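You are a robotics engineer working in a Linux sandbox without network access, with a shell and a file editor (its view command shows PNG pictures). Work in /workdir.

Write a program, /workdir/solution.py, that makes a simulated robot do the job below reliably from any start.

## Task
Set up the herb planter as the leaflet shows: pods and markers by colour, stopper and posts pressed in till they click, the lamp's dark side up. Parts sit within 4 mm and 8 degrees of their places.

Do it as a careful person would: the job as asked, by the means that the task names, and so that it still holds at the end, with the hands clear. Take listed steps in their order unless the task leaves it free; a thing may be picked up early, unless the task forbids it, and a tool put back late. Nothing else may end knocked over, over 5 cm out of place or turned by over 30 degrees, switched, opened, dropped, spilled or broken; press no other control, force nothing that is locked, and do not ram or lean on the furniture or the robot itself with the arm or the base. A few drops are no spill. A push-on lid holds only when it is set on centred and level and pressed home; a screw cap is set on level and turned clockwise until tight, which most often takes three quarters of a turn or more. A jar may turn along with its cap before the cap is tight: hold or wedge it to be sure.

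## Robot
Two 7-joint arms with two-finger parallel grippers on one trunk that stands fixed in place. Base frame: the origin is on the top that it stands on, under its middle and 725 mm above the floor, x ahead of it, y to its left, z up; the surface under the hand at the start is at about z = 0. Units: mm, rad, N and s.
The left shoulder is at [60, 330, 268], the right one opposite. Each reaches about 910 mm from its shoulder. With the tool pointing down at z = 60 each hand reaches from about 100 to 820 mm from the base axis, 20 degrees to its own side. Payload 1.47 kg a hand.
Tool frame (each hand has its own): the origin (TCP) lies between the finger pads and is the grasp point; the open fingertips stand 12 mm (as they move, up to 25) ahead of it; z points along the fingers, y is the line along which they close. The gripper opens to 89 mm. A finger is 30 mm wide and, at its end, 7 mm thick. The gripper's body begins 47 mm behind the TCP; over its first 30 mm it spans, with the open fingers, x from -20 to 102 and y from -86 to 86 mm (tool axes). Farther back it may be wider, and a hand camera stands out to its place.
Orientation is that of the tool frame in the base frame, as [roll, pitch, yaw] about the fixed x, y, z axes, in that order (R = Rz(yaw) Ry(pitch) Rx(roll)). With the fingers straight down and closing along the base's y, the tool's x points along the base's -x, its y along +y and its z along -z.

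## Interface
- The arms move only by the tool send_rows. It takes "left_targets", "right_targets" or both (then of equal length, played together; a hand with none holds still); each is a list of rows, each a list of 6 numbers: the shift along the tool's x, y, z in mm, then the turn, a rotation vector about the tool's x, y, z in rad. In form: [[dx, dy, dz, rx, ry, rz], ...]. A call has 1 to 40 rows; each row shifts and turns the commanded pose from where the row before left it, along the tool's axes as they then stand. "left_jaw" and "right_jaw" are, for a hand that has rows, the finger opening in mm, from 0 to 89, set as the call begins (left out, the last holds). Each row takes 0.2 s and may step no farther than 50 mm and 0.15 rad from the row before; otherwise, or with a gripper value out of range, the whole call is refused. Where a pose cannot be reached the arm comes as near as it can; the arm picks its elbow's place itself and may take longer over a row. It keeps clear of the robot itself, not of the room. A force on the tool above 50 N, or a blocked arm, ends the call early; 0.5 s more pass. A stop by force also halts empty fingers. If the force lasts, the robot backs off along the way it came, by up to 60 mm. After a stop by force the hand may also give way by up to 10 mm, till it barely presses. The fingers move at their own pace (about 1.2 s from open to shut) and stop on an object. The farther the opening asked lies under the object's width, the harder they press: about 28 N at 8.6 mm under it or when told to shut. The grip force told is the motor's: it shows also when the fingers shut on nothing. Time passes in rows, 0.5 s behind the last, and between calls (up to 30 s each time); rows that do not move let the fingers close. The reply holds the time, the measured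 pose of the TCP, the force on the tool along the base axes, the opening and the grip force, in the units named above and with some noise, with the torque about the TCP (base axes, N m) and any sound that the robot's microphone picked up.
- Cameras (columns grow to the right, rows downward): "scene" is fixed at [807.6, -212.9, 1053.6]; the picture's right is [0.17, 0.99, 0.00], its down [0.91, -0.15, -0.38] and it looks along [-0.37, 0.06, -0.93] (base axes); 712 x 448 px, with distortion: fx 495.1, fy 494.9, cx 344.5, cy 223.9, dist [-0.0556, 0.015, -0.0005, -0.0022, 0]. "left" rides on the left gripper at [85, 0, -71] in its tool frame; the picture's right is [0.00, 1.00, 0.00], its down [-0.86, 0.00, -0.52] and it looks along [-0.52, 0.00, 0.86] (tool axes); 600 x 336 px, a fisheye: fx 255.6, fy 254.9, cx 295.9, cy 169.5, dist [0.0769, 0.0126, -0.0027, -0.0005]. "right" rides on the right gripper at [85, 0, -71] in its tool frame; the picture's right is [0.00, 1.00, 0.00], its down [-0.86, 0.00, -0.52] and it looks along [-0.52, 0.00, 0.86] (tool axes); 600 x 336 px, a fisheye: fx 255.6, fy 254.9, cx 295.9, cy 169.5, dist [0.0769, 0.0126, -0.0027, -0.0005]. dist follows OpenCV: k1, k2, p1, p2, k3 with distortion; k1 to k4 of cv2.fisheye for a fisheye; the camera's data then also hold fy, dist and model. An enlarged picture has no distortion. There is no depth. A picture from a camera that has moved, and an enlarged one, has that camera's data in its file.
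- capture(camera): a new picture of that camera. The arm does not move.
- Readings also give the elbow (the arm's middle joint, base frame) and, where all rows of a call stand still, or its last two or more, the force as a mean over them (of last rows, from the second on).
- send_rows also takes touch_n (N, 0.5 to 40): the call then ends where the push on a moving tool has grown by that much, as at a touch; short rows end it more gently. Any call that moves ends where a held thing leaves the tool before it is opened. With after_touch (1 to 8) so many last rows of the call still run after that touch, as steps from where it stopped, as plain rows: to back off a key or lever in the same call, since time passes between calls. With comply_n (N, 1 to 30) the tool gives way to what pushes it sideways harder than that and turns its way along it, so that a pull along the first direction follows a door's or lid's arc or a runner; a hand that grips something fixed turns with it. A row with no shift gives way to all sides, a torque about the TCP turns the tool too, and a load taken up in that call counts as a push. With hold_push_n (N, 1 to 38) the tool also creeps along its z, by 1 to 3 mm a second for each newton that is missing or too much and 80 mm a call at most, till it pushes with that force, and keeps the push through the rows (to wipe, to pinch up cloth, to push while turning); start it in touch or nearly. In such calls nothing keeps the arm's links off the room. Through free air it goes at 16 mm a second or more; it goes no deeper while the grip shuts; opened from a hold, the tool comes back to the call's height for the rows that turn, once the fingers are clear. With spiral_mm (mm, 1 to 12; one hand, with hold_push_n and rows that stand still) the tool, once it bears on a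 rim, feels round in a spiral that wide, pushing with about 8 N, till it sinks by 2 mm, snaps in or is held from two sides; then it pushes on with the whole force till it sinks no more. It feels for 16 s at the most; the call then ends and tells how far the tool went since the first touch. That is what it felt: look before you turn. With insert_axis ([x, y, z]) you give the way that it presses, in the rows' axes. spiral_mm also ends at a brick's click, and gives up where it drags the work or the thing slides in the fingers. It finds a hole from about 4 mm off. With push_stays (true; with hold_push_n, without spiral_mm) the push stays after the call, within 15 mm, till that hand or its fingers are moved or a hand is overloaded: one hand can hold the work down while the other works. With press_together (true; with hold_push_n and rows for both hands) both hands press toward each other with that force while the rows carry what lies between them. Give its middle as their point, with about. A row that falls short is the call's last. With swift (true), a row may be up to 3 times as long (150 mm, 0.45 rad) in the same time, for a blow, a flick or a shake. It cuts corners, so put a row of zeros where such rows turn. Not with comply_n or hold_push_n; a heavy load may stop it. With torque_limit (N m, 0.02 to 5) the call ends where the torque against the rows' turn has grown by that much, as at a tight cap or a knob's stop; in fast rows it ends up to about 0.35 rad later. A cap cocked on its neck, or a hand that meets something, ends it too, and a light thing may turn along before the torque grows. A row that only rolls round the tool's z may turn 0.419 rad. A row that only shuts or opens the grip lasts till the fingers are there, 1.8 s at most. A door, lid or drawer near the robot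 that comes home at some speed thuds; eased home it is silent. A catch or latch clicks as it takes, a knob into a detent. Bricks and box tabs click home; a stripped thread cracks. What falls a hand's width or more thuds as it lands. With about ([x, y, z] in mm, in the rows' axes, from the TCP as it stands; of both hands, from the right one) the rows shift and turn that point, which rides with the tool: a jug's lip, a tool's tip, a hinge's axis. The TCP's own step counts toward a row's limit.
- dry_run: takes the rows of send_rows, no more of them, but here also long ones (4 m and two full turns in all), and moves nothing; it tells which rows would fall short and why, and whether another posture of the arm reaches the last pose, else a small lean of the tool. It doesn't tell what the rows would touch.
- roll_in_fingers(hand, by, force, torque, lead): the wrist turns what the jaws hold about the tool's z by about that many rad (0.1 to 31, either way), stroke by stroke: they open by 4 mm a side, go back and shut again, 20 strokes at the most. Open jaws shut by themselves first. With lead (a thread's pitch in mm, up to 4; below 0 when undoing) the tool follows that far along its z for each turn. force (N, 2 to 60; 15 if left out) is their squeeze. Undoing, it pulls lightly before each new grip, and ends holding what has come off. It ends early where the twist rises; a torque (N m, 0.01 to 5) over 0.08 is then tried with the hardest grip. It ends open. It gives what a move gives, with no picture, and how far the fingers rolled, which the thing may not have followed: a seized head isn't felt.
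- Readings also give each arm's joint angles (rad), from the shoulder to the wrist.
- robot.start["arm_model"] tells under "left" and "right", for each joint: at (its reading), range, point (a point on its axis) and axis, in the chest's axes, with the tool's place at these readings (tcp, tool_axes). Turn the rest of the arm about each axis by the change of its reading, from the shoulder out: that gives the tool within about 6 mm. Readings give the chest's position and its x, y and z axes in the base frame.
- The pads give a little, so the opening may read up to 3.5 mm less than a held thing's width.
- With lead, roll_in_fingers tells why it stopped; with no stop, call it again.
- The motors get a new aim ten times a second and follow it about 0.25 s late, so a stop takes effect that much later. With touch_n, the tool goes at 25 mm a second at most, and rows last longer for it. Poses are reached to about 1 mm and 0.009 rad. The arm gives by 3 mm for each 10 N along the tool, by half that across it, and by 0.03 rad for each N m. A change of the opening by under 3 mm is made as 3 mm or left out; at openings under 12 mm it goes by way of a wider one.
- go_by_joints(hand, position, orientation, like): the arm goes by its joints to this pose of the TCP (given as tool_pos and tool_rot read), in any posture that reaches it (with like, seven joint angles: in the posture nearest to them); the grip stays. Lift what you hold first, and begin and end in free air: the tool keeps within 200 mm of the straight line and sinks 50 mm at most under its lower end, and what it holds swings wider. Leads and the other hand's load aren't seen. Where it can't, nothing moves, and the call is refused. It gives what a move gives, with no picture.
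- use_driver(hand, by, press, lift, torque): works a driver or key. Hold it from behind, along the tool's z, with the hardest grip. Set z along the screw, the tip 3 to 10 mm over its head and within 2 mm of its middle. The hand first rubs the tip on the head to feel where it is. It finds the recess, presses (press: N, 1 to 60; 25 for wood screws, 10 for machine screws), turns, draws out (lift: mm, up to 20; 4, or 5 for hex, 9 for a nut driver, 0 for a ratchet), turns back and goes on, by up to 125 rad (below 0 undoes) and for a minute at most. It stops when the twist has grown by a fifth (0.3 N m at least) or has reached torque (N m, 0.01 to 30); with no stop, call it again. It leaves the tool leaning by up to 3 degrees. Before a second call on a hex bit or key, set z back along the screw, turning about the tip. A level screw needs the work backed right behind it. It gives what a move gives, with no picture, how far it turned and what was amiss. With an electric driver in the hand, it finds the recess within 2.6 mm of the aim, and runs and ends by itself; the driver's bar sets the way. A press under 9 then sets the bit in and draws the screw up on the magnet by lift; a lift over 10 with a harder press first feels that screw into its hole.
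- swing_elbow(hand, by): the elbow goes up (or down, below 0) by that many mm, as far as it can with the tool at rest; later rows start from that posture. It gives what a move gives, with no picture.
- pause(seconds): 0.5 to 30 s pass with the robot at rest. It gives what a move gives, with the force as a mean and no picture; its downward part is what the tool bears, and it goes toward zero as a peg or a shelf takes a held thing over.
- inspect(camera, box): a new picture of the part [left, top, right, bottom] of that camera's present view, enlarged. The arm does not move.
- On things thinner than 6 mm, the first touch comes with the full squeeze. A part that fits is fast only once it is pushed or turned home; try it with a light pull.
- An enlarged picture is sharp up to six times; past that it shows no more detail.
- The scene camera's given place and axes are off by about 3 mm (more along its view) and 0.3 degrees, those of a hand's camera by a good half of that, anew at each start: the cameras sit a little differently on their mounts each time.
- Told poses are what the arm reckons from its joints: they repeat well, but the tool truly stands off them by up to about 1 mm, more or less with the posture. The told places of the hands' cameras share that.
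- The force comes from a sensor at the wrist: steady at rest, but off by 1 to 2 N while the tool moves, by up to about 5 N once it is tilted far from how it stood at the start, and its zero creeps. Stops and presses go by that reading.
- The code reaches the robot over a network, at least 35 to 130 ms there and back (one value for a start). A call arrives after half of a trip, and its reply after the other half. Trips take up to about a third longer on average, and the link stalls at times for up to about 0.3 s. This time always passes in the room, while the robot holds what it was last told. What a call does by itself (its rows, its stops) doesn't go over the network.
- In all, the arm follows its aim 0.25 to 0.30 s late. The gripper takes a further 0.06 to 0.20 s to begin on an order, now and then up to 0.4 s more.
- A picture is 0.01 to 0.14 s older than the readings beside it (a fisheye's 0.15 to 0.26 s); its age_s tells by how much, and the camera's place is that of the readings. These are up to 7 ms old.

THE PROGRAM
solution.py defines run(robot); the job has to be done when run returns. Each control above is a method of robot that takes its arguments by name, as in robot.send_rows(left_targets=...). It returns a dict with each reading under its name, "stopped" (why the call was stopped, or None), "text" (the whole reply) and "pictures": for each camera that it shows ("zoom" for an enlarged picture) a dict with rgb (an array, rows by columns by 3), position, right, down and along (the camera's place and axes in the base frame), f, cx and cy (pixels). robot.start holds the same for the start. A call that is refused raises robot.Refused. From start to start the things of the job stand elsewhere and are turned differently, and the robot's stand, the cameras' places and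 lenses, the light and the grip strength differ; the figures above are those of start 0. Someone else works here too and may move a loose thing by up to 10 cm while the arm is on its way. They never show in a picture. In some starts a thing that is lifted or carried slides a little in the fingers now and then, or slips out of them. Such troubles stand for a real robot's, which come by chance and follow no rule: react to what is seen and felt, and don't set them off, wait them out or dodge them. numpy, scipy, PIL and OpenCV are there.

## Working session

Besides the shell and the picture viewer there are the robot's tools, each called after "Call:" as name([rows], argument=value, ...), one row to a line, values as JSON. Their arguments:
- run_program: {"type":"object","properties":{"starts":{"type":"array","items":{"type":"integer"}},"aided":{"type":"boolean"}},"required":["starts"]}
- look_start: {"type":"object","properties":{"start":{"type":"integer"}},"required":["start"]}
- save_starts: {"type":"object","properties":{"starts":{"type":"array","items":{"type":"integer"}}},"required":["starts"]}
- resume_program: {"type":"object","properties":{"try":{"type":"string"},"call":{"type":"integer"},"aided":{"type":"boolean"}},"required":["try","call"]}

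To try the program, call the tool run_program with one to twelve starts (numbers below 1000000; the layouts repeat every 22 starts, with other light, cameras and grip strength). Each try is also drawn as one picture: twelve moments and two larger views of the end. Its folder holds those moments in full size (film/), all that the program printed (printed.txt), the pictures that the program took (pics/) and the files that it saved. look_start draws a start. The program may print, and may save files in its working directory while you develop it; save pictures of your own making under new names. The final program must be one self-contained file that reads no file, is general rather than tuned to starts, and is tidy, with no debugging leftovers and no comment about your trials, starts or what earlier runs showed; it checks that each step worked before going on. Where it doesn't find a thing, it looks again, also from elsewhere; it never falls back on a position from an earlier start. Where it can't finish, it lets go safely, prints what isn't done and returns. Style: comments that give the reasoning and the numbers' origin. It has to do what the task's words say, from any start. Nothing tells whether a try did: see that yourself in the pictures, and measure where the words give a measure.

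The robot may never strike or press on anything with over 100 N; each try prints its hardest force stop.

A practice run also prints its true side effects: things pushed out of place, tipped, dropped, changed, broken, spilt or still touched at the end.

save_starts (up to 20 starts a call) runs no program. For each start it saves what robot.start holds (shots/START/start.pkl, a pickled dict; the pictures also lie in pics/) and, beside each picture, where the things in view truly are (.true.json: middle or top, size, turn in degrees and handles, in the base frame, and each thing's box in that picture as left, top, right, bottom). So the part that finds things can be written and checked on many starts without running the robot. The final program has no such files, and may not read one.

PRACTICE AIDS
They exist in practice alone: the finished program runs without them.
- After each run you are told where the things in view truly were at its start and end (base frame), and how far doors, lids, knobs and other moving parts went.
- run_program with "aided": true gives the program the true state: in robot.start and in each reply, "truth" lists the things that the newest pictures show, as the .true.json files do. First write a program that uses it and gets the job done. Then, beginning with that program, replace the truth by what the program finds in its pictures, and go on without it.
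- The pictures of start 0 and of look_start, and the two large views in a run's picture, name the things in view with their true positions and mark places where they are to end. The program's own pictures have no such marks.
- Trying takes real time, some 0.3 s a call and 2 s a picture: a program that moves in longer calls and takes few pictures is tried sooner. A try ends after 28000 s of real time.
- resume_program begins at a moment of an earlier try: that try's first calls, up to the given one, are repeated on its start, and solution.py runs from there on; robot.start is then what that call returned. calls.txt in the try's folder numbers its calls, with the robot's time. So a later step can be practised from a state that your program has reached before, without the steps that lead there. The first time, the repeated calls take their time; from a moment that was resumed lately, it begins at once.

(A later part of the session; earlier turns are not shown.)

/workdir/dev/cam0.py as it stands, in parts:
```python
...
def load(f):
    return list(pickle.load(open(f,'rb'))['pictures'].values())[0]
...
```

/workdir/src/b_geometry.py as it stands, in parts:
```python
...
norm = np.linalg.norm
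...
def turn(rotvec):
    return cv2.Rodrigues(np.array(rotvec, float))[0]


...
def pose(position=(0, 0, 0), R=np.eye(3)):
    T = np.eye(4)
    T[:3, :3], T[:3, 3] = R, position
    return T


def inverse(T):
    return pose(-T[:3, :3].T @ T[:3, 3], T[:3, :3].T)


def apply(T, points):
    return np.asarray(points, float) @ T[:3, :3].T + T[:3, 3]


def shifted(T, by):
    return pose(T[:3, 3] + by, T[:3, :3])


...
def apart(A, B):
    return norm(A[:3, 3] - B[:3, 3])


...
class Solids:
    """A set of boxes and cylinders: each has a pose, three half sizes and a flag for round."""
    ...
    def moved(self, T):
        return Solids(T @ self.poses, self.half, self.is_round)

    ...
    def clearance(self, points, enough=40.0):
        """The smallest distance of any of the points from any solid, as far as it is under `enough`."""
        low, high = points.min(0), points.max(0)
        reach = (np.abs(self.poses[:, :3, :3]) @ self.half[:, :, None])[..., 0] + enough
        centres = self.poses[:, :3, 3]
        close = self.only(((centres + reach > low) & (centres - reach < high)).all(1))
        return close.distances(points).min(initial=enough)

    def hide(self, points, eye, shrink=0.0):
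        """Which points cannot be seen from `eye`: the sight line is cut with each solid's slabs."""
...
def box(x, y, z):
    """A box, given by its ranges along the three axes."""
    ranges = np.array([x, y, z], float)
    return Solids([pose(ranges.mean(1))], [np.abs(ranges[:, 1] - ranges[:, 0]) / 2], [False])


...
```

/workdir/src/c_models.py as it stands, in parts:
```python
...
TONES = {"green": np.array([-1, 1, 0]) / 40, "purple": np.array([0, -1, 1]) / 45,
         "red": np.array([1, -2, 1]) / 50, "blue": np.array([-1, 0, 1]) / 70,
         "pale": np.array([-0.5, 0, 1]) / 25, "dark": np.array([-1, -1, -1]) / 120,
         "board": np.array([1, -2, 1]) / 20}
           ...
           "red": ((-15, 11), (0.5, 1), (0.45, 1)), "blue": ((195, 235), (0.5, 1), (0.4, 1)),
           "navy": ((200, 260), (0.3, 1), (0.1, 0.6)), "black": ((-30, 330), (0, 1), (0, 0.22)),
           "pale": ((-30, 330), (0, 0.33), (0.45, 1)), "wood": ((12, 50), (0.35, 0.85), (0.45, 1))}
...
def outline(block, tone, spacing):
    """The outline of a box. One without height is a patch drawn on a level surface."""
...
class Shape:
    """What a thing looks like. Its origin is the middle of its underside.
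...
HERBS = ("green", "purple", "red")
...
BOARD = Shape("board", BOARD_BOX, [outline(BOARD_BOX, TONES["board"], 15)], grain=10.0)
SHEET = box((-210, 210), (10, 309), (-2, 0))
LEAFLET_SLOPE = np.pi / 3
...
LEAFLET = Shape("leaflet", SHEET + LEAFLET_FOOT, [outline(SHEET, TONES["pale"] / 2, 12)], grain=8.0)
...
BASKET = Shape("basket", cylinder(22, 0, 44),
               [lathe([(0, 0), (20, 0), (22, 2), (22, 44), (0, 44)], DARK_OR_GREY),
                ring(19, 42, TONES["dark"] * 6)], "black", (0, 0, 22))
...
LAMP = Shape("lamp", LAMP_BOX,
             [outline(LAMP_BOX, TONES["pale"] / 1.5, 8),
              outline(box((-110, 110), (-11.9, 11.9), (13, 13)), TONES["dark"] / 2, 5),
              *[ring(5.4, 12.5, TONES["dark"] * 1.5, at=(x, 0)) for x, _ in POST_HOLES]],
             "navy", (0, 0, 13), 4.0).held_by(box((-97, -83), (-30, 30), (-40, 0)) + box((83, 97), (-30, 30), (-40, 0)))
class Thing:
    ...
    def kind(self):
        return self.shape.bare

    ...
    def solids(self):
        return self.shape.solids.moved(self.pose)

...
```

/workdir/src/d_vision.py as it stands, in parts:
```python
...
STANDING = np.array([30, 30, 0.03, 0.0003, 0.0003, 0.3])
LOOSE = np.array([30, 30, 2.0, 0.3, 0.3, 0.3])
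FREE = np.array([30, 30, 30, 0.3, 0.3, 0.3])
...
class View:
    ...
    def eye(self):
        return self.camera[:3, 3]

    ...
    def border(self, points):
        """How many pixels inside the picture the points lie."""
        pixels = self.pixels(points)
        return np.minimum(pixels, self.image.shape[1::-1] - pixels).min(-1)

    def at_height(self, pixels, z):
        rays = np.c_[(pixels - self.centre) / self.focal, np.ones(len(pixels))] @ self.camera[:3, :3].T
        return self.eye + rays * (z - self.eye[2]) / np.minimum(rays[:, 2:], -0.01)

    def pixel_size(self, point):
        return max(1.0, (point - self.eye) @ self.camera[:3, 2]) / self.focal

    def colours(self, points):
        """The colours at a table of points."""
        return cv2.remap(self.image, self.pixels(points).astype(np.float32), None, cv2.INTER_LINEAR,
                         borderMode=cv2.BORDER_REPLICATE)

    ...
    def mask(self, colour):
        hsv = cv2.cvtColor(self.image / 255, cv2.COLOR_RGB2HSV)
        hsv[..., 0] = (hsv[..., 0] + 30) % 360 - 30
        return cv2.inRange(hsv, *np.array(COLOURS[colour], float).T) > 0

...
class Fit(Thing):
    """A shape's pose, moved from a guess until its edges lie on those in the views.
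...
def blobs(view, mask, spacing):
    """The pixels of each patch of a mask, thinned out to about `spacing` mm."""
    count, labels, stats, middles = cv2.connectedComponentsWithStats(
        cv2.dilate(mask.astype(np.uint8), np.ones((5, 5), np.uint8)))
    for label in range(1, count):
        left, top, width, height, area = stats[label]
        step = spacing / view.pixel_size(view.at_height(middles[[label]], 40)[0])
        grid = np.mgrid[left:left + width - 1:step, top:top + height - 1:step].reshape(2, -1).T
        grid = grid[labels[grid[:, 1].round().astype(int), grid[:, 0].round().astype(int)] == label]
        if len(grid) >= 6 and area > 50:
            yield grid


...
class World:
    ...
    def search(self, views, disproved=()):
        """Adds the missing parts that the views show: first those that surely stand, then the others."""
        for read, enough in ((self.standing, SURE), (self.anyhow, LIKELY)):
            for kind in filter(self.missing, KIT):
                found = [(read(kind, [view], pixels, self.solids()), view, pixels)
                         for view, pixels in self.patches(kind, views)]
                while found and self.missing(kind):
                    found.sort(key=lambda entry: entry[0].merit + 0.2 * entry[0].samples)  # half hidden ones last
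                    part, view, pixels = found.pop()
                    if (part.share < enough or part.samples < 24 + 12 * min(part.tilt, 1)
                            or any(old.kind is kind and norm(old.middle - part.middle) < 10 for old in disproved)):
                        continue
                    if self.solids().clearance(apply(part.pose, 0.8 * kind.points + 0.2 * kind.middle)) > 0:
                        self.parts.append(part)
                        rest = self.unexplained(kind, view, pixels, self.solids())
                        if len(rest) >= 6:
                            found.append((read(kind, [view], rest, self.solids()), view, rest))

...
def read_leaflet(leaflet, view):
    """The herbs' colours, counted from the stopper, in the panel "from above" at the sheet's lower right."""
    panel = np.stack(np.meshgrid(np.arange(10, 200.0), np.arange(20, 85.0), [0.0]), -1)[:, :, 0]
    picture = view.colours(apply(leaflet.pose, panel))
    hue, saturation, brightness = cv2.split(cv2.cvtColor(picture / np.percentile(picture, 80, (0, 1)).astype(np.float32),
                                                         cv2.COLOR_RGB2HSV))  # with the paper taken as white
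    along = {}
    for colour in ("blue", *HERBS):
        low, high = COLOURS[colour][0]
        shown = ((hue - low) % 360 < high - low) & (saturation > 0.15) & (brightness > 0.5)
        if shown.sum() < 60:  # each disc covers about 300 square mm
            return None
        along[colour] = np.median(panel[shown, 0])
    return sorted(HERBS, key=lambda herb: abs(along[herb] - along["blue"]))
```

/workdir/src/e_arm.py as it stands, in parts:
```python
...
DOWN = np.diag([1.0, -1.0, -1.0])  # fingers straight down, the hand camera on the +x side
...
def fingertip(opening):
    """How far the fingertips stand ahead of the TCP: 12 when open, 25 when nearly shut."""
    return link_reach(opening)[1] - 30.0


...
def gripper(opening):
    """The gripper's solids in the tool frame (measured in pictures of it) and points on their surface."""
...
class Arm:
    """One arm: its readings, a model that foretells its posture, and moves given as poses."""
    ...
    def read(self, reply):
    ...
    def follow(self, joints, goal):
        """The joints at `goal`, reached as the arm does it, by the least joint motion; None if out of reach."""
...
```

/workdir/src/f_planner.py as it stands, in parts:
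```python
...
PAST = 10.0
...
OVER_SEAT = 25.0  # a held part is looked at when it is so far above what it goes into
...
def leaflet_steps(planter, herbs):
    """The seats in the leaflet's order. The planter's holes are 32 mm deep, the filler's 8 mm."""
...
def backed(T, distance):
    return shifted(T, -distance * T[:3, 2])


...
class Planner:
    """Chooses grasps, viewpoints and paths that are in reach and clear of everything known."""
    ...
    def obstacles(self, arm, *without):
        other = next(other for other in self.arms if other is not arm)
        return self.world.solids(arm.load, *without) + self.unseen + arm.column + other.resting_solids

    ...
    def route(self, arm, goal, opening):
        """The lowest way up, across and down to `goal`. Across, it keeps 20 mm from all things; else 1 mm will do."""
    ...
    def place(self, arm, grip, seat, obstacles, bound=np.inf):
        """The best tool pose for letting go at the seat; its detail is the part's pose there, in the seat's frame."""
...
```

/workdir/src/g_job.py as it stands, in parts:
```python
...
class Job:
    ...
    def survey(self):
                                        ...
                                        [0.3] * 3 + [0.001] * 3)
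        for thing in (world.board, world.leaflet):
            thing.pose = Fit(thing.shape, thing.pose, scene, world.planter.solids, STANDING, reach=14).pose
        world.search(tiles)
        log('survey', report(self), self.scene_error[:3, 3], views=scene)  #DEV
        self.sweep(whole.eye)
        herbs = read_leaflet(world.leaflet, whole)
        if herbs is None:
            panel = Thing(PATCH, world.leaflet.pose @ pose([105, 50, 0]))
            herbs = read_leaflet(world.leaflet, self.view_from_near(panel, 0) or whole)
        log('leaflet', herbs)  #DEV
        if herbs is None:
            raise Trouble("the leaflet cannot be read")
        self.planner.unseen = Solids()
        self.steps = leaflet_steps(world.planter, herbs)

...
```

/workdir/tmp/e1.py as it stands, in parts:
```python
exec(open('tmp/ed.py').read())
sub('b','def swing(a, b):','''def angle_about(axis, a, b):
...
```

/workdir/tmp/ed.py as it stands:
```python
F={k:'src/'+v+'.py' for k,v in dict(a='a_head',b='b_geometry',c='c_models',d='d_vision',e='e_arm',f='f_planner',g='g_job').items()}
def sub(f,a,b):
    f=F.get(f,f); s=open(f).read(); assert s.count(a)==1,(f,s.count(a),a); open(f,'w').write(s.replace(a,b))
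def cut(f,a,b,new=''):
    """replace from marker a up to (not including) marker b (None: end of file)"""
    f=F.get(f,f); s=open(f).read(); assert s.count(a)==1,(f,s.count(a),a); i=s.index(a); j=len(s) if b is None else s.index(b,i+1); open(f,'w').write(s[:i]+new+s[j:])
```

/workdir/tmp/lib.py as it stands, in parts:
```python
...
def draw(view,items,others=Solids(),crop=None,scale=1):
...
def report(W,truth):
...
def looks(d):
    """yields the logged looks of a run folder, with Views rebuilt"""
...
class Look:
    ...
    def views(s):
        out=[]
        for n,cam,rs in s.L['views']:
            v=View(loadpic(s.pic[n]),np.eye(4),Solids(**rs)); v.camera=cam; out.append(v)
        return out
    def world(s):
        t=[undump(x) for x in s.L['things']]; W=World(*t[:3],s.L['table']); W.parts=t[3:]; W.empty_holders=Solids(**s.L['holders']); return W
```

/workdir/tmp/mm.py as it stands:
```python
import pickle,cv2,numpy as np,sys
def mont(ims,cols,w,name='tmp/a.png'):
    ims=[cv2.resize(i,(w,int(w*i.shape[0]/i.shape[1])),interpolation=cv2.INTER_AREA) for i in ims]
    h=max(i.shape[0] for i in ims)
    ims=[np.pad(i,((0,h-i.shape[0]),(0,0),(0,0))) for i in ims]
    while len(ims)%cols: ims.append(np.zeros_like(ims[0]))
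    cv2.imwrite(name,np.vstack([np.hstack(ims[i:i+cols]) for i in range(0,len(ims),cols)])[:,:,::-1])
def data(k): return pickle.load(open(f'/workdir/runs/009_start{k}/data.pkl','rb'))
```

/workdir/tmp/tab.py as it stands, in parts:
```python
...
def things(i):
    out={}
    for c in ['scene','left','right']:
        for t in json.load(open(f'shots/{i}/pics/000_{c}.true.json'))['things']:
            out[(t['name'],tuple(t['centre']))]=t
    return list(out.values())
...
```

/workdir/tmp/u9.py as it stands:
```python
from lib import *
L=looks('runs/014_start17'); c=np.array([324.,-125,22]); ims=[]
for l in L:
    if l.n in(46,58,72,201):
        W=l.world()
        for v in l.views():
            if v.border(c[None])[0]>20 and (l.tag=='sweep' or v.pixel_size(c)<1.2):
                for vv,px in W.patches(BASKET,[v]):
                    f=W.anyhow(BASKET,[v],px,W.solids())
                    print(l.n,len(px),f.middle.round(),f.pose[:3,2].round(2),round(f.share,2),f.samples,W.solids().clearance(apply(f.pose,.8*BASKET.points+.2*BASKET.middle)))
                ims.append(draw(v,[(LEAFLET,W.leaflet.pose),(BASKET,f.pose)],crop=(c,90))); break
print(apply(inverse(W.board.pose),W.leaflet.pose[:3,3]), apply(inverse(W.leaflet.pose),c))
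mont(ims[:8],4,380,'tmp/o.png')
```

```bash
cd /workdir && cat > tmp/u10.py <<'E'
from lib import *
L=looks('runs/014_start17'); W=[l for l in L if l.n==201][0].world()
V=[v for l in L if l.tag=='sweep' and l.n<300 for v in l.views() if v.eye[0]>280]+[l for l in L if l.n==201][0].views()
for lo,hi in((10,309),(0,297),(0,300)):
    S=box((-210,210),(lo,hi),(-2,0)); sh=Shape('l',S,[outline(S,TONES['pale']/2,12)],grain=8.)
    f=Fit(sh,W.leaflet.pose,V,W.solids(W.leaflet),FREE,reach=14); f=Fit(sh,f.pose,V,W.solids(W.leaflet),FREE,reach=5)
    print(lo,hi,f.share,f.samples,np.degrees(f.tilt),apply(f.pose,[[0,lo,0],[0,hi,0]]).round(1).tolist(),apply(W.leaflet.pose,[[0,10,0],[0,309,0]]).round(1).tolist())
l=[l for l in L if l.n==72][0]; v=l.views()[0]; W=l.world()
T=pose([346,-125,22],turn(-np.pi/2*Y)); f=Fit(BASKET,T,[v],W.solids(),LOOSE); print(f.share,f.samples,f.middle)
im=draw(v,[(BASKET,f.pose)]); m=(v.mask('black')*255).astype(np.uint8)
mont([im,cv2.cvtColor(m,cv2.COLOR_GRAY2BGR)],2,700,'tmp/o.png')
E
python3 tmp/u10.py
```

```text
10 309 0.7405869289737214 586 60.20872364807492 [[296.6, -34.6, 4.8], [148.3, -44.1, 264.3]] [[298.1, -34.7, 8.7], [148.9, -44.1, 267.6]]
0 297 0.7390331188172963 588 60.221186492083106 [[296.6, -34.6, 4.8], [149.4, -44.0, 262.6]] [[298.1, -34.7, 8.7], [148.9, -44.1, 267.6]]
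0 300 0.7396669514703925 593 60.17910748668232 [[296.6, -34.6, 4.8], [147.7, -44.1, 265.1]] [[298.1, -34.7, 8.7], [148.9, -44.1, 267.6]]
0.6147617857638167 55 [ 324.55 -125.14   20.73]
```

View /workdir/tmp/o.png

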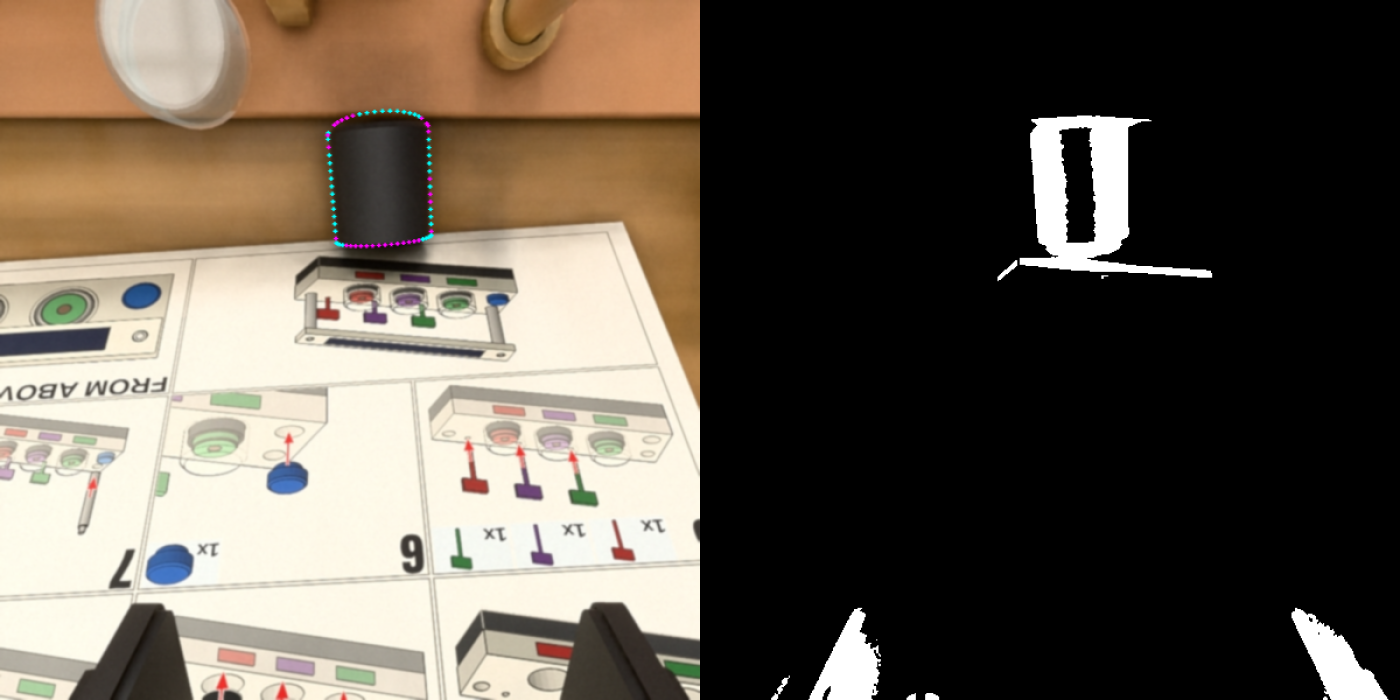

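```bash
cd /workdir && cat > tmp/u11.py <<'E'
from lib import *
import collections
D=collections.defaultdict(list)
for d in sorted(glob.glob('runs/01[14]_start*')):
    for l in looks(d):
        if l.tag not in('measure','sweep','survey'): continue
        W=l.world()
        for v in l.views()[-2:]:
            for p in W.parts:
                if p.pose[2,3]>27 and p.kind is not LAMP and p.tilt<.1: continue
                s=apply(p.pose,[p.kind.spot])
                if v.border(s)[0]>5 and not (W.solids(p)+v.robot_solids).hide(s,v.eye,-6)[0]:
                    h=cv2.cvtColor(v.colours(s[None])/255,cv2.COLOR_RGB2HSV)[0,0]; h[0]=(h[0]+30)%360-30
                    D[p.kind.name,'scene' if v.eye[2]>800 else 'hand'].append(h)
for k in sorted(D):
    a=np.array(D[k]); print(k,len(a),*[np.percentile(a[:,i],[0,5,50,95,100]).round(2 if i else 0) for i in range(3)])
E
python3 tmp/u11.py
```

```text
('basket', 'hand') 153 [-29. -15.  32. 306. 328.] [0.01 0.03 0.17 0.66 0.76] [0.   0.01 0.13 0.34 0.64]
('basket', 'scene') 3 [ 35.  53. 213. 223. 224.] [0.04 0.04 0.04 0.17 0.18] [0.09 0.1  0.25 0.25 0.25]
('dome', 'hand') 120 [-25.   7.  40. 121. 197.] [0.   0.02 0.06 0.13 0.18] [0.49 0.68 0.86 1.   1.  ]
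('dome', 'scene') 49 [  7.   7.  80. 266. 296.] [0.   0.   0.04 0.11 0.11] [0.74 0.77 0.92 1.   1.  ]
('green marker', 'hand') 32 [ 75. 103. 125. 133. 135.] [0.15 0.38 0.55 0.71 0.78] [0.36 0.38 0.73 0.94 0.95]
('green marker', 'scene') 13 [123. 123. 126. 131. 131.] [0.45 0.46 0.51 0.57 0.57] [0.64 0.69 0.78 0.88 0.93]
('green pod', 'hand') 29 [ 23.  23.  27. 111. 112.] [0.48 0.48 0.55 0.61 0.62] [0.29 0.31 0.37 0.47 0.47]
('lamp', 'hand') 81 [216. 218. 226. 237. 249.] [0.03 0.1  0.25 0.59 0.78] [0.23 0.25 0.34 0.6  0.69]
('lamp', 'scene') 6 [220. 221. 223. 226. 226.] [0.43 0.46 0.6  0.72 0.74] [0.22 0.22 0.27 0.36 0.36]
('post', 'hand') 43 [ 14.  19.  28. 210. 252.] [0.   0.01 0.12 0.34 0.45] [0.44 0.6  0.76 0.94 1.  ]
('post', 'scene') 11 [-6. -3. 12. 29. 31.] [0.01 0.01 0.04 0.07 0.07] [0.71 0.74 0.88 0.98 0.98]
('purple marker', 'hand') 40 [272. 274. 280. 301. 324.] [0.2  0.22 0.5  0.69 0.73] [0.37 0.4  0.83 0.98 0.99]
('purple marker', 'scene') 18 [272. 272. 278. 282. 286.] [0.4  0.43 0.45 0.5  0.5 ] [0.75 0.76 0.87 0.97 0.99]
('purple pod', 'hand') 20 [-23. -23.  24. 284. 295.] [0.34 0.34 0.45 0.5  0.51] [0.39 0.39 0.46 0.59 0.7 ]
('purple pod', 'scene') 18 [15. 18. 24. 26. 26.] [0.43 0.43 0.45 0.51 0.55] [0.31 0.33 0.41 0.49 0.49]
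('red marker', 'hand') 38 [ 1.  2.  4. 17. 32.] [0.22 0.32 0.71 0.93 0.94] [0.54 0.56 0.84 1.   1.  ]
('red marker', 'scene') 16 [2. 3. 3. 4. 4.] [0.5  0.51 0.57 0.69 0.74] [0.86 0.86 0.93 0.97 0.99]
('red pod', 'hand') 23 [ 5. 18. 26. 27. 27.] [0.51 0.51 0.56 0.7  0.74] [0.32 0.33 0.38 0.43 0.89]
('red pod', 'scene') 5 [24. 24. 25. 26. 26.] [0.44 0.44 0.48 0.51 0.51] [0.43 0.44 0.45 0.49 0.5 ]
('stopper', 'hand') 89 [214. 214. 216. 221. 222.] [0.47 0.48 0.7  0.76 0.78] [0.63 0.75 0.87 1.   1.  ]
('stopper', 'scene') 13 [213. 214. 216. 216. 216.] [0.66 0.66 0.71 0.77 0.78] [0.64 0.73 0.8  0.9  0.95]
```

```bash
cd /workdir && python3 - <<'E'
exec(open('tmp/ed.py').read())
sub('c','(0, 1), (0, 0.22))','(0, 1), (0, 0.26))')
sub('c','(10, 309), (-2, 0)','(5.5, 304.5), (-2, 0)')
sub('d','np.arange(20, 85.0)','np.arange(16, 81.0)')
sub('g','pose([105, 50, 0])','pose([105, 48, 0])')
sub('d','''    count, labels, stats, middles = cv2.connectedComponentsWithStats(
        cv2.dilate(mask.astype(np.uint8), np.ones((5, 5), np.uint8)))
''','''    # Highlights, lettering and a pod's seed hole leave gaps of up to 14 mm in a patch.
    gap = int(7 / view.pixel_size(view.at_height(view.centre[None], 40)[0])) * 2 + 1
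    mask = cv2.erode(cv2.dilate(mask.astype(np.uint8), np.ones((gap + 4, gap + 4))), np.ones((gap, gap)))
    count, labels, stats, middles = cv2.connectedComponentsWithStats(mask)
''')
sub('d','0.2 * kind.middle)) > 0:','0.2 * kind.middle)) > -1:')
E
cat > tmp/t4.py <<'E'
# scene detection on the recorded surveys
from lib import *
for d in sorted(sum((glob.glob(f'runs/{a}_start*') for a in sys.argv[1:]),[])):
    l=[l for l in looks(d) if l.tag=='survey']
    if not l: continue
    l=l[0]; W=l.world(); V=l.views(); old=W.parts; W.parts=[]; t0=time.time()
    W.leaflet.pose=Fit(LEAFLET,W.leaflet.pose,V,W.planter.solids,STANDING,reach=14).pose
    W.search(V[1:])
    from tab import things
    print(d[5:],report(W,things(int(d.split('start')[1])%22)),read_leaflet(W.leaflet,V[0])==list(HERBS),round(time.time()-t0,1),flush=True)
E
python3 tmp/u9.py; grep -n "def report" -A12 tmp/lib.py; (python3 tmp/t4.py 011 > tmp/a.txt & python3 tmp/t4.py 014 >tmp/b.txt; wait; cat tmp/a.txt tmp/b.txt)
```

```text
46 285 [ 324. -120.   22.] [-0.96 -0.08 -0.27] 0.6 68 1.5613243246632322
46 51 [ 334. -275.   29.] [ 0.27 -0.43  0.86] 0.35 89 -9.946776836784293
58 267 [ 324. -121.   22.] [-0.99 -0.03 -0.14] 0.62 70 -0.24168363456067254
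72 286 [ 325. -125.   22.] [-0.98 -0.08  0.19] 0.62 55 -0.06942171773865358
201 285 [ 325. -125.   22.] [-0.99 -0.07 -0.09] 0.63 70 0.3074190587615817
201 7 [ 476. -224.   34.] [ 0. -0.  1.] 0.21 30 -16.987236927643224
[-33.9 197.1   0. ] [-91.69  11.44  24.19]
59:def report(W,truth):
60-    out=[]; left=list(W.parts)
61-    for t in truth:
62-        if t['name']=='herb planter': continue
63-        c=[p for p in left if p.kind is shape_of(t['name'])]
64-        p=min(c,key=lambda p:norm(p.middle-t['centre']),default=None)
65-        if p is None or norm(p.middle-t['centre'])>25: out.append(f"MISSED {t['name']} {t['centre']} tilt {t['tilt']}"); continue
66-        left.remove(p); e=norm(p.middle-t['centre'])
67-        if e>4 or abs(np.degrees(p.tilt)-t['tilt'])>5 or p.share<.65: out.append(f"{p.kind.name} e{e:.0f} tilt {np.degrees(p.tilt):.0f}/{t['tilt']} s{p.share:.2f}/{p.samples}")
68-    return '; '.join(out+[f"extra {p.kind.name} {apply(inverse(W.board.pose),p.middle).round()} t{p.tilt:.1f} s{p.share:.2f}/{p.samples}" for p in left])
69-def wire(im,view,solids,col=(0,0,255),scale=1):
70-    for T,h,r in zip(solids.poses,solids.half,solids.is_round):
71-        base=radial(around(24),1) if r else np.array([[1,1,0],[1,-1,0],[-1,-1,0],[-1,1,0]])
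011_start0 extra post [199. 115.  79.] t0.0 s0.72/93 True 17.3
011_start17 dome e3 tilt 40/26 s0.87/71; post e1 tilt 0/0 s0.58/93; extra post [200. 115.  79.] t0.0 s0.65/94 True 16.0
011_start18 extra post [200. 115.  79.] t0.0 s0.78/91 True 24.4
011_start20 dome e3 tilt 24/16 s0.79/71; extra post [199. 115.  79.] t0.0 s0.70/91 True 19.5
011_start3 post e1 tilt 0/0 s0.56/93; extra post [200. 115.  79.] t0.0 s0.69/89 True 19.7
011_start6 dome e13 tilt 0/0 s0.76/70; post e1 tilt 0/0 s0.58/91; extra post [200. 115.  79.] t0.0 s0.74/92 True 11.4
011_start7 dome e10 tilt 0/26 s0.64/70; post e2 tilt 0/0 s0.50/83; extra post [200. 115.  79.] t0.0 s0.67/93 True 19.0
011_start9 dome e2 tilt 13/22 s0.89/70; post e0 tilt 0/0 s0.63/91; extra post [200. 114.  79.] t0.0 s0.74/91 True 21.7
014_start13 dome e3 tilt 27/19 s0.93/70; extra post [200. 115.  79.] t0.0 s0.66/91 True 16.4
014_start17 MISSED seed basket [301.0, -100.0, 22.0] tilt 90; dome e3 tilt 38/26 s0.91/72; post e1 tilt 0/0 s0.57/93; extra basket [-120.  177.   22.] t1.9 s0.61/71; extra post [199. 115.  79.] t0.0 s0.62/95 True 16.2
014_start18 dome e5 tilt 11/0 s0.78/54; extra post [200. 115.  79.] t0.0 s0.81/91 True 24.6
014_start2 post e0 tilt 0/0 s0.62/93; extra post [200. 115.  79.] t0.0 s0.70/93 True 20.0
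014_start3 post e1 tilt 0/0 s0.54/94; extra post [199. 115.  79.] t0.0 s0.71/90 True 20.0
014_start6 dome e13 tilt 0/0 s0.77/70; post e1 tilt 0/0 s0.61/91; extra post [200. 115.  79.] t0.0 s0.74/91 True 11.5
014_start7 dome e1 tilt 38/26 s0.86/70; post e2 tilt 0/0 s0.50/84; extra post [199. 115.  79.] t0.0 s0.68/91 True 18.2
014_start9 dome e1 tilt 14/22 s0.89/70; post e0 tilt 0/0 s0.64/93; extra post [199. 115.  79.] t0.0 s0.70/93 True 19.1
```

```bash
cd /workdir && cat >> tmp/lib.py <<'E'
class R_: pass
def planner_at(d,n):
    l=[l for l in looks(d) if l.n<=n][-1]; W=l.world(); r=R_(); r.start=pickle.load(open(f'shots/{int(d.split("start")[1])%22}/start.pkl','rb'))
    arms=[Arm(r,s) for s in('left','right')]
    for a,(s,T,lp,j,op) in zip(arms,l.L['arms']):
        a.tool,a.joints,a.opening=T,j,op; a.aim=a.rest if apart(T,a.rest)<3 else T
    P=Planner(W,arms); P.unseen=Solids(); return l,W,arms,P
E
cat > tmp/u12.py <<'E'
from lib import *
l,W,arms,P=planner_at('runs/014_start3',470); p=[p for p in W.parts if p.kind is LAMP][0]; a=arms[0]
print(apply(inverse(W.planter.pose),p.middle))
for x,z in [(0,6),(0,13),(18,6),(-18,6),(35,6),(-35,6),(52,6),(-52,6),(62,6),(-62,6),(70,13),(-70,13),(88,13),(-88,13)]:
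    out=[]
    for yaw in(0,np.pi):
        T=p.pose@pose(R=turn(yaw*Z))@backed(pose([x*np.cos(yaw),0,z],DOWN),fingertip(36)-PAST)
        pts=apply(backed(T,fingertip(45)-fingertip(36)),gripper(45)[1])
        out.append([(t.kind.name,round(float(c),1)) for t in [W.planter,W.leaflet]+W.parts if t is not p and (c:=t.solids.clearance(pts))<10]+[round(float(LAMP.holder.moved(p.pose).clearance(pts)),1)])
    print(x,z,out)
E
python3 tmp/u12.py; grep -h -B1 -A1 "go_by_joints" runs/014_start18/calls.log | sed -n '1,12p' | cut -c1-250; sed -n '105,112p' runs/014_start18/calls.log | cut -c1-250; sed -n '24,34p' runs/014_start18/log.txt | cut -c1-200
```

```text
[ 8.48 87.61 45.99]
0 6 [[('planter', 5.6), ('green marker', 3.9), ('purple marker', 0.7), ('dome', 8.6), 40.0], [('planter', 5.6), ('green marker', 4.2), ('purple marker', 1.1), ('dome', 8.6), 40.0]]
0 13 [[('planter', 5.6), ('green marker', 6.2), ('purple marker', 1.7), 40.0], [('planter', 5.6), ('green marker', 6.4), ('purple marker', 1.7), 40.0]]
18 6 [[('planter', 4.5), ('purple marker', -1.4), 40.0], [('planter', 4.5), ('purple marker', -1.4), 40.0]]
-18 6 [[('planter', 6.6), ('green marker', -0.9), ('purple marker', 2.4), ('dome', 9.3), 40.0], [('planter', 6.6), ('green marker', -0.9), ('purple marker', 7.9), ('dome', 9.3), 40.0]]
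35 6 [[('planter', 3.6), ('purple marker', -1.5), 32.0], [('planter', 3.6), ('purple marker', -1.5), 32.0]]
-35 6 [[('planter', 7.6), ('green marker', -2.3), 32.0], [('planter', 7.6), ('green marker', -2.3), 32.0]]
52 6 [[('planter', 2.6), ('purple marker', -1.6), ('red marker', 1.7), ('dome', 6.7), 15.0], [('planter', 2.6), ('purple marker', -1.6), ('red marker', 7.7), ('dome', 6.7), 15.0]]
-52 6 [[('planter', 8.6), ('green marker', -1.3), 15.0], [('planter', 8.6), ('green marker', -1.3), 15.0]]
62 6 [[('planter', 2.0), ('purple marker', 0.3), ('red marker', -2.1), ('dome', 6.2), 5.0], [('planter', 2.0), ('purple marker', -0.0), ('red marker', -2.1), ('dome', 6.2), 5.0]]
-62 6 [[('planter', 9.2), ('green marker', -0.9), 5.0], [('planter', 9.2), ('green marker', -0.9), 5.0]]
70 13 [[('planter', 1.5), ('purple marker', 4.9), ('red marker', 1.8), 3.0], [('planter', 1.5), ('purple marker', 4.9), ('red marker', 1.8), 3.0]]
-70 13 [[('planter', 9.7), ('green marker', 4.4), 3.0], [('planter', 9.7), ('green marker', 4.4), 3.0]]
88 13 [[('planter', 0.5), ('red marker', -2.0), ('post', 0.6), 3.0], [('planter', 0.5), ('red marker', -2.0), ('post', 1.2), 3.0]]
-88 13 [[('green marker', 7.7), 3.0], [3.0]]
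2 1.7 send_rows {'left_targets': 1} 
3 2.8 go_by_joints {'hand': 'left', 'position': [366.97, 316.95, 386.28], 'orientation': [3.14, 0.01, -2.75], 'like': [0.65, -0.63, -0.39, 2.09, -0.24, 1.63, -2.44]} 
4 4.8 go_by_joints {'hand': 'left', 'position': [391.95, 424.57, 394.27], 'orientation': [-3.12, 0.03, -1.22], 'like': [0.01, -0.45, -0.19, 1.99, -0.12, 1.58, -1.38]} 
5 6.9 go_by_joints {'hand': 'left', 'position': [380.0, 560.0, 380.0], 'orientation': [3.14, -0.0, 0.3], 'like': [-0.62, -0.27, 0.0, 1.88, 0.0, 1.53, -0.32]} 
6 7.9 send_rows {'right_targets': 2} 
7 8.8 send_rows {'right_targets': 1} 
8 9.8 go_by_joints {'hand': 'right', 'position': [490.91, -84.78, 381.59], 'orientation': [-3.13, 0.01, 2.76], 'like': [0.33, 0.08, 0.21, 1.5, -0.03, 1.56, -2.23]} 
9 11.7 go_by_joints {'hand': 'right', 'position': [504.9, -351.94, 384.94], 'orientation': [3.14, 0.02, 1.23], 'like': [-0.15, -0.09, 0.1, 1.69, -0.01, 1.54, -1.27]} 
10 13.8 go_by_joints {'hand': 'right', 'position': [380.0, -560.0, 380.0], 'orientation': [3.14, -0.0, -0.3], 'like': [-0.62, -0.27, 0.0, 1.88, 0.0, 1.53, -0.32]} 
11 13.8 inspect {'camera': 'scene', 'box': [0, 0, 711, 447]} 
12 18.8 send_rows {'left_targets': 1, 'left_jaw': 80.0} 
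13 21.8 go_by_joints {'hand': 'left', 'position': [538.86, 234.54, 247.0], 'orientation': [3.14, -0.0, 1.4], 'like': [0.2, 0.04, 0.0, 1.93, -0.0, 1.16, 1.6]} 
105 159.7 send_rows {'left_targets': 1, 'left_jaw': 32.0} 
106 160.9 send_rows {'left_targets': 3} 
107 162.4 send_rows {'left_targets': 3} 
108 163.7 pause {'seconds': 0.6} 
109 168.8 send_rows {'left_targets': 18} 
110 168.8 inspect {'camera': 'scene', 'box': [0, 0, 711, 447]} 
111 168.8 inspect {'camera': 'scene', 'box': [47, 21, 314, 189]} 
112 168.8 inspect {'camera': 'scene', 'box': [47, 107, 314, 275]} 
107 162s TROUBLE it found no way there; nothing moved
118 169s again dome e5 tilt 10/0; post [334. 99. 79.] t0.0
118 169s ===== basket
121 177s load s0.84/72 change 0.43 was T[-0.5 0.1 0. ] tilt 0/0 now T[-0.2 -0. -0.1] tilt 0/0
122 177s planter s0.99/100 [-0.06 -0.12 -0.09] T[-0.4 -0.4 -0.3] tilt 0/0 dyaw -0.2
127 184s down 18.49 18.23 False [-0.2 -0.7 -0.2] T[-0.4 0.3 -0.1] tilt 0/0
129 185s planter s0.99/106 [ 0.05 0.38 -0.09] T[-0.3 -0. -0.4] tilt 0/0 dyaw -0.1
133 189s check s0.90/74 [ 0.48 -0.74 -0.05] 0.01 T[ 0.2 -1. -0.4] tilt 0/0
133 189s ===== basket
143 201s measure basket s0.70/141 moved [0.23 0.74 0.47] T[-0.4 0. 0.1] tilt 89/90
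143 201s plan left 1.06 [566.53 6.78 34.96] [ 0. -0.28 -0.96] 62 STAGE
```

```bash
cd /workdir && cat > tmp/u12.py <<'E'
from lib import *
for d,n in(('18',104),('13',132),('9',168)):
    l,W,arms,P=planner_at('runs/014_start'+d,n); a=[a for a in arms if a.aim is not a.rest][0]; p=min(W.parts,key=lambda p:norm(p.middle-a.tool[:3,3]))
    a.load=p; a.load_pose=inverse(a.tool)@p.pose; a.opening=44; a.aim=shifted(a.tool,35*Z); a.joints=a.follow(a.joints,a.aim)
    st=leaflet_steps(W.planter,HERBS)[{'18':0,'13':1,'9':2}[d]]; c=P.place(a,inverse(a.load_pose),st,P.obstacles(a))
    if not c.arm: print('x'); continue
    r=P.route(a,shifted(c.tool,(st.depth+OVER_SEAT-c.detail[2,3])*Z),0); j=a.joints
    print(d,[len(x) for x in r])
    for s in r[0]+r[1]+r[2][1:]:
        j=a.follow(j,s.tool) if j is not None else None; print(s.tool[:3,3].round(),s.joints,j)
E
python3 tmp/u12.py
```

```text
18 [3, 10, 2]
[898. 230.  79.] [ 0.13  1.17 -0.01  1.02  0.    0.17  0.01] [ 0.13  1.17 -0.01  1.02  0.    0.17  0.01]
[898. 230. 114.] [ 0.13  1.1  -0.01  1.05  0.    0.21  0.01] [ 0.13  1.1  -0.01  1.05  0.    0.21  0.01]
[898. 230. 149.] [ 0.13  1.04 -0.01  1.06  0.    0.26  0.01] [ 0.13  1.04 -0.01  1.06  0.    0.26  0.01]
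[879. 210. 158.] [ 0.17  0.94 -0.04  1.2   0.08  0.21 -0.04] [0.15 0.94 0.   1.21 0.   0.2  0.01]
[858. 195. 167.] [ 0.22  0.85 -0.06  1.34  0.16  0.15 -0.1 ] [0.16 0.85 0.01 1.35 0.   0.15 0.02]
[834. 187. 175.] [ 0.26  0.76 -0.08  1.48  0.24  0.1  -0.15] [0.18 0.76 0.   1.49 0.01 0.09 0.03]
[808. 183. 182.] [ 0.31  0.67 -0.1   1.62  0.32  0.05 -0.2 ] [ 0.2   0.67 -0.01  1.63  0.01  0.03  0.05]
[779. 184. 187.] [ 0.35  0.58 -0.12  1.75  0.4  -0.01 -0.26] [ 0.24  0.57 -0.04  1.78  0.01 -0.03  0.07]
[748. 189. 190.] [ 0.4   0.49 -0.15  1.89  0.48 -0.06 -0.31] [ 0.28  0.48 -0.09  1.93  0.01 -0.08  0.1 ]
[715. 199. 190.] [ 0.44  0.4  -0.17  2.03  0.56 -0.12 -0.36] [ 0.36  0.39 -0.16  2.07  0.02 -0.13  0.12]
[679. 212. 188.] [ 0.49  0.31 -0.19  2.17  0.64 -0.17 -0.42] [ 0.5   0.3  -0.31  2.22  0.03 -0.18  0.13]
[641. 228. 183.] [ 0.53  0.22 -0.21  2.31  0.72 -0.23 -0.47] [ 0.72  0.23 -0.52  2.37  0.09 -0.22  0.1 ]
[600. 246. 176.] [ 0.58  0.13 -0.23  2.45  0.8  -0.28 -0.53] [ 1.06  0.16 -0.83  2.51  0.26 -0.25 -0.02]
[600. 246. 141.] [ 0.36  0.22 -0.06  2.49  0.5  -0.38 -0.27] [ 0.78  0.24 -0.58  2.52  0.11 -0.36  0.12]
13 [3, 18, 2]
[800.  90.  90.] [ 0.12  1.09  0.07  0.97  0.85  0.89 -1.61] [ 0.12  1.09  0.07  0.97  0.85  0.89 -1.61]
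[800.  90. 125.] [ 0.13  1.03  0.06  0.97  0.83  0.93 -1.57] [ 0.13  1.03  0.06  0.97  0.83  0.93 -1.57]
[800.  90. 160.] [ 0.13  0.99  0.05  0.95  0.82  0.98 -1.52] [ 0.13  0.99  0.05  0.95  0.82  0.98 -1.52]
[799. 118. 152.] [ 0.12  0.93  0.04  1.05  0.72  0.9  -1.41] [ 0.16  0.93 -0.02  1.05  0.78  0.92 -1.43]
[797. 146. 147.] [ 0.11  0.87  0.04  1.15  0.63  0.83 -1.29] [ 0.19  0.88 -0.09  1.14  0.74  0.87 -1.34]
[793. 174. 145.] [ 0.11  0.82  0.03  1.24  0.54  0.76 -1.18] [ 0.22  0.82 -0.15  1.23  0.71  0.81 -1.25]
[787. 199. 145.] [ 0.1   0.76  0.03  1.34  0.45  0.68 -1.06] [ 0.26  0.77 -0.21  1.33  0.68  0.74 -1.18]
[780. 223. 147.] [ 0.09  0.7   0.02  1.44  0.36  0.61 -0.95] [ 0.31  0.72 -0.27  1.42  0.64  0.67 -1.11]
[772. 244. 151.] [ 0.08  0.64  0.02  1.53  0.27  0.54 -0.84] [ 0.35  0.67 -0.33  1.51  0.61  0.6  -1.04]
[762. 263. 156.] [ 0.07  0.58  0.01  1.63  0.17  0.46 -0.72] [ 0.4   0.62 -0.39  1.61  0.59  0.53 -0.98]
[751. 278. 161.] [ 0.07  0.52  0.01  1.72  0.08  0.39 -0.61] [ 0.46  0.57 -0.44  1.7   0.56  0.45 -0.92]
[738. 289. 167.] [ 0.06  0.47  0.    1.82 -0.01  0.32 -0.5 ] [ 0.51  0.52 -0.48  1.8   0.55  0.37 -0.88]
[724. 297. 172.] [ 0.05  0.41 -0.    1.92 -0.1   0.24 -0.38] [ 0.56  0.47 -0.52  1.89  0.54  0.29 -0.84]
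[708. 301. 176.] [ 0.04  0.35 -0.01  2.01 -0.19  0.17 -0.27] [ 0.6   0.41 -0.54  1.99  0.54  0.21 -0.82]
[690. 302. 180.] [ 0.03  0.29 -0.01  2.11 -0.28  0.1  -0.15] [ 0.63  0.35 -0.55  2.09  0.55  0.12 -0.81]
[670. 299. 182.] [ 0.03  0.23 -0.02  2.21 -0.38  0.02 -0.04] [ 0.65  0.28 -0.54  2.19  0.58  0.04 -0.81]
[647. 293. 183.] [ 0.02  0.18 -0.02  2.3  -0.47 -0.05  0.07] [ 0.63  0.21 -0.48  2.29  0.63 -0.03 -0.84]
[622. 283. 183.] [ 0.01  0.12 -0.03  2.4  -0.56 -0.12  0.19] [ 0.42  0.13 -0.21  2.36  0.79 -0.1  -0.97]
[594. 271. 181.] [ 0.    0.06 -0.03  2.49 -0.65 -0.2   0.3 ] [-0.1   0.09  0.41  2.34  1.44 -0.14 -1.55]
[563. 257. 178.] [-0.    0.   -0.04  2.59 -0.74 -0.27  0.42] [-0.18  0.02  0.49  2.33  2.01 -0.08 -2.07]
[529. 240. 175.] [-0.01 -0.06 -0.04  2.69 -0.84 -0.34  0.53] [-0.18 -0.09  0.5   2.45  2.08  0.02 -2.05]
[529. 240. 140.] [ 0.01  0.05  0.    2.74 -0.49 -0.46  0.22] [-0.31  0.02  0.57  2.38  2.52  0.05 -2.57]
9 [4, 26, 2]
[290. 146.  69.] [ 1.08  0.74 -0.09  1.43  0.29  1.44  0.37] [ 1.08  0.74 -0.09  1.43  0.29  1.44  0.37]
[290. 146. 104.] [ 1.08  0.7  -0.09  1.41  0.29  1.51  0.39] [ 1.08  0.7  -0.09  1.41  0.29  1.51  0.39]
[290. 146. 139.] [ 1.07  0.66 -0.09  1.37  0.28  1.59  0.41] [ 1.07  0.66 -0.09  1.37  0.28  1.59  0.41]
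[290. 146. 174.] [ 1.07  0.63 -0.09  1.31  0.28  1.67  0.42] [ 1.07  0.63 -0.09  1.31  0.28  1.67  0.42]
[335. 136. 160.] [ 1.03  0.63 -0.09  1.34  0.2   1.56  0.43] [ 1.06  0.62 -0.13  1.34  0.22  1.57  0.41]
[380. 125. 149.] [ 0.98  0.62 -0.08  1.37  0.13  1.46  0.44] [ 1.05  0.62 -0.17  1.37  0.17  1.47  0.41]
[423. 113. 141.] [ 0.94  0.62 -0.08  1.4   0.05  1.35  0.45] [ 1.04  0.62 -0.21  1.4   0.12  1.36  0.4 ]
[465.  99. 136.] [ 0.9   0.61 -0.08  1.43 -0.03  1.25  0.45] [ 1.03  0.62 -0.25  1.43  0.07  1.25  0.39]
[504.  84. 134.] [ 0.86  0.61 -0.08  1.46 -0.1   1.14  0.46] [ 1.01  0.62 -0.29  1.46  0.03  1.14  0.38]
[541.  69. 133.] [ 0.81  0.6  -0.07  1.49 -0.18  1.04  0.47] [ 1.    0.62 -0.32  1.5  -0.01  1.03  0.37]
[574.  55. 135.] [ 0.77  0.6  -0.07  1.52 -0.25  0.94  0.48] [ 0.99  0.62 -0.35  1.53 -0.05  0.92  0.36]
[604.  40. 137.] [ 0.73  0.6  -0.07  1.55 -0.33  0.83  0.48] [ 0.97  0.62 -0.38  1.56 -0.09  0.8   0.34]
[630.  27. 141.] [ 0.69  0.59 -0.07  1.58 -0.41  0.73  0.49] [ 0.96  0.62 -0.41  1.6  -0.12  0.69  0.32]
[653.  14. 145.] [ 0.64  0.59 -0.06  1.61 -0.48  0.62  0.5 ] [ 0.94  0.62 -0.43  1.63 -0.15  0.57  0.3 ]
[671.   3. 148.] [ 0.6   0.58 -0.06  1.64 -0.56  0.52  0.51] [ 0.92  0.62 -0.44  1.67 -0.17  0.45  0.27]
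[686.  -7. 152.] [ 0.56  0.58 -0.06  1.67 -0.64  0.41  0.51] [ 0.89  0.62 -0.44  1.71 -0.19  0.34  0.23]
[697. -16. 155.] [ 0.51  0.57 -0.06  1.7  -0.71  0.31  0.52] [ 0.85  0.61 -0.43  1.75 -0.21  0.22  0.18]
[703. -23. 158.] [ 0.47  0.57 -0.05  1.73 -0.79  0.21  0.53] [ 0.8   0.6  -0.4   1.79 -0.21  0.12  0.12]
[705. -30. 159.] [ 0.43  0.56 -0.05  1.76 -0.86  0.1   0.54] [ 0.73  0.58 -0.34  1.83 -0.22  0.01  0.04]
[704. -36. 160.] [ 0.39  0.56 -0.05  1.79 -0.94 -0.    0.55] [ 0.61  0.56 -0.23  1.88 -0.24 -0.08 -0.04]
[698. -42. 160.] [ 0.34  0.56 -0.05  1.82 -1.02 -0.11  0.55] [ 0.45  0.54 -0.08  1.93 -0.28 -0.15 -0.12]
[689. -47. 160.] [ 0.3   0.55 -0.04  1.85 -1.09 -0.21  0.56] [ 0.26  0.52  0.1   1.98 -0.35 -0.21 -0.18]
[676. -53. 159.] [ 0.26  0.55 -0.04  1.88 -1.17 -0.32  0.57] [ 0.05  0.53  0.3   2.03 -0.46 -0.26 -0.21]
[660. -58. 158.] [ 0.22  0.54 -0.04  1.91 -1.25 -0.42  0.58] [-0.18  0.55  0.5   2.08 -0.59 -0.27 -0.22]
[640. -65. 157.] [ 0.17  0.54 -0.04  1.94 -1.32 -0.53  0.58] [-0.41  0.6   0.71  2.13 -0.75 -0.27 -0.22]
[618. -71. 158.] [ 0.13  0.53 -0.03  1.97 -1.4  -0.63  0.59] [-0.65  0.7   0.92  2.18 -0.9  -0.22 -0.23]
[593. -79. 159.] [ 0.09  0.53 -0.03  2.   -1.47 -0.73  0.6 ] [-0.87  0.85  1.12  2.23 -1.02 -0.11 -0.28]
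[566. -88. 162.] [ 0.04  0.52 -0.03  2.03 -1.55 -0.84  0.61] [-1.06  1.05  1.28  2.3  -1.07  0.05 -0.39]
[537. -98. 166.] [ 0.    0.52 -0.03  2.06 -1.63 -0.94  0.61] [-1.2   1.23  1.38  2.37 -1.04  0.21 -0.53]
[ 508. -109.  173.] [-0.04  0.52 -0.02  2.09 -1.7  -1.05  0.62] [-1.32  1.38  1.45  2.43 -0.96  0.37 -0.66]
[ 508. -109.  138.] [-0.05  0.6  -0.02  2.1  -1.65 -1.03  0.52] [-1.29  1.4   1.35  2.43 -1.01  0.31 -0.69]
```

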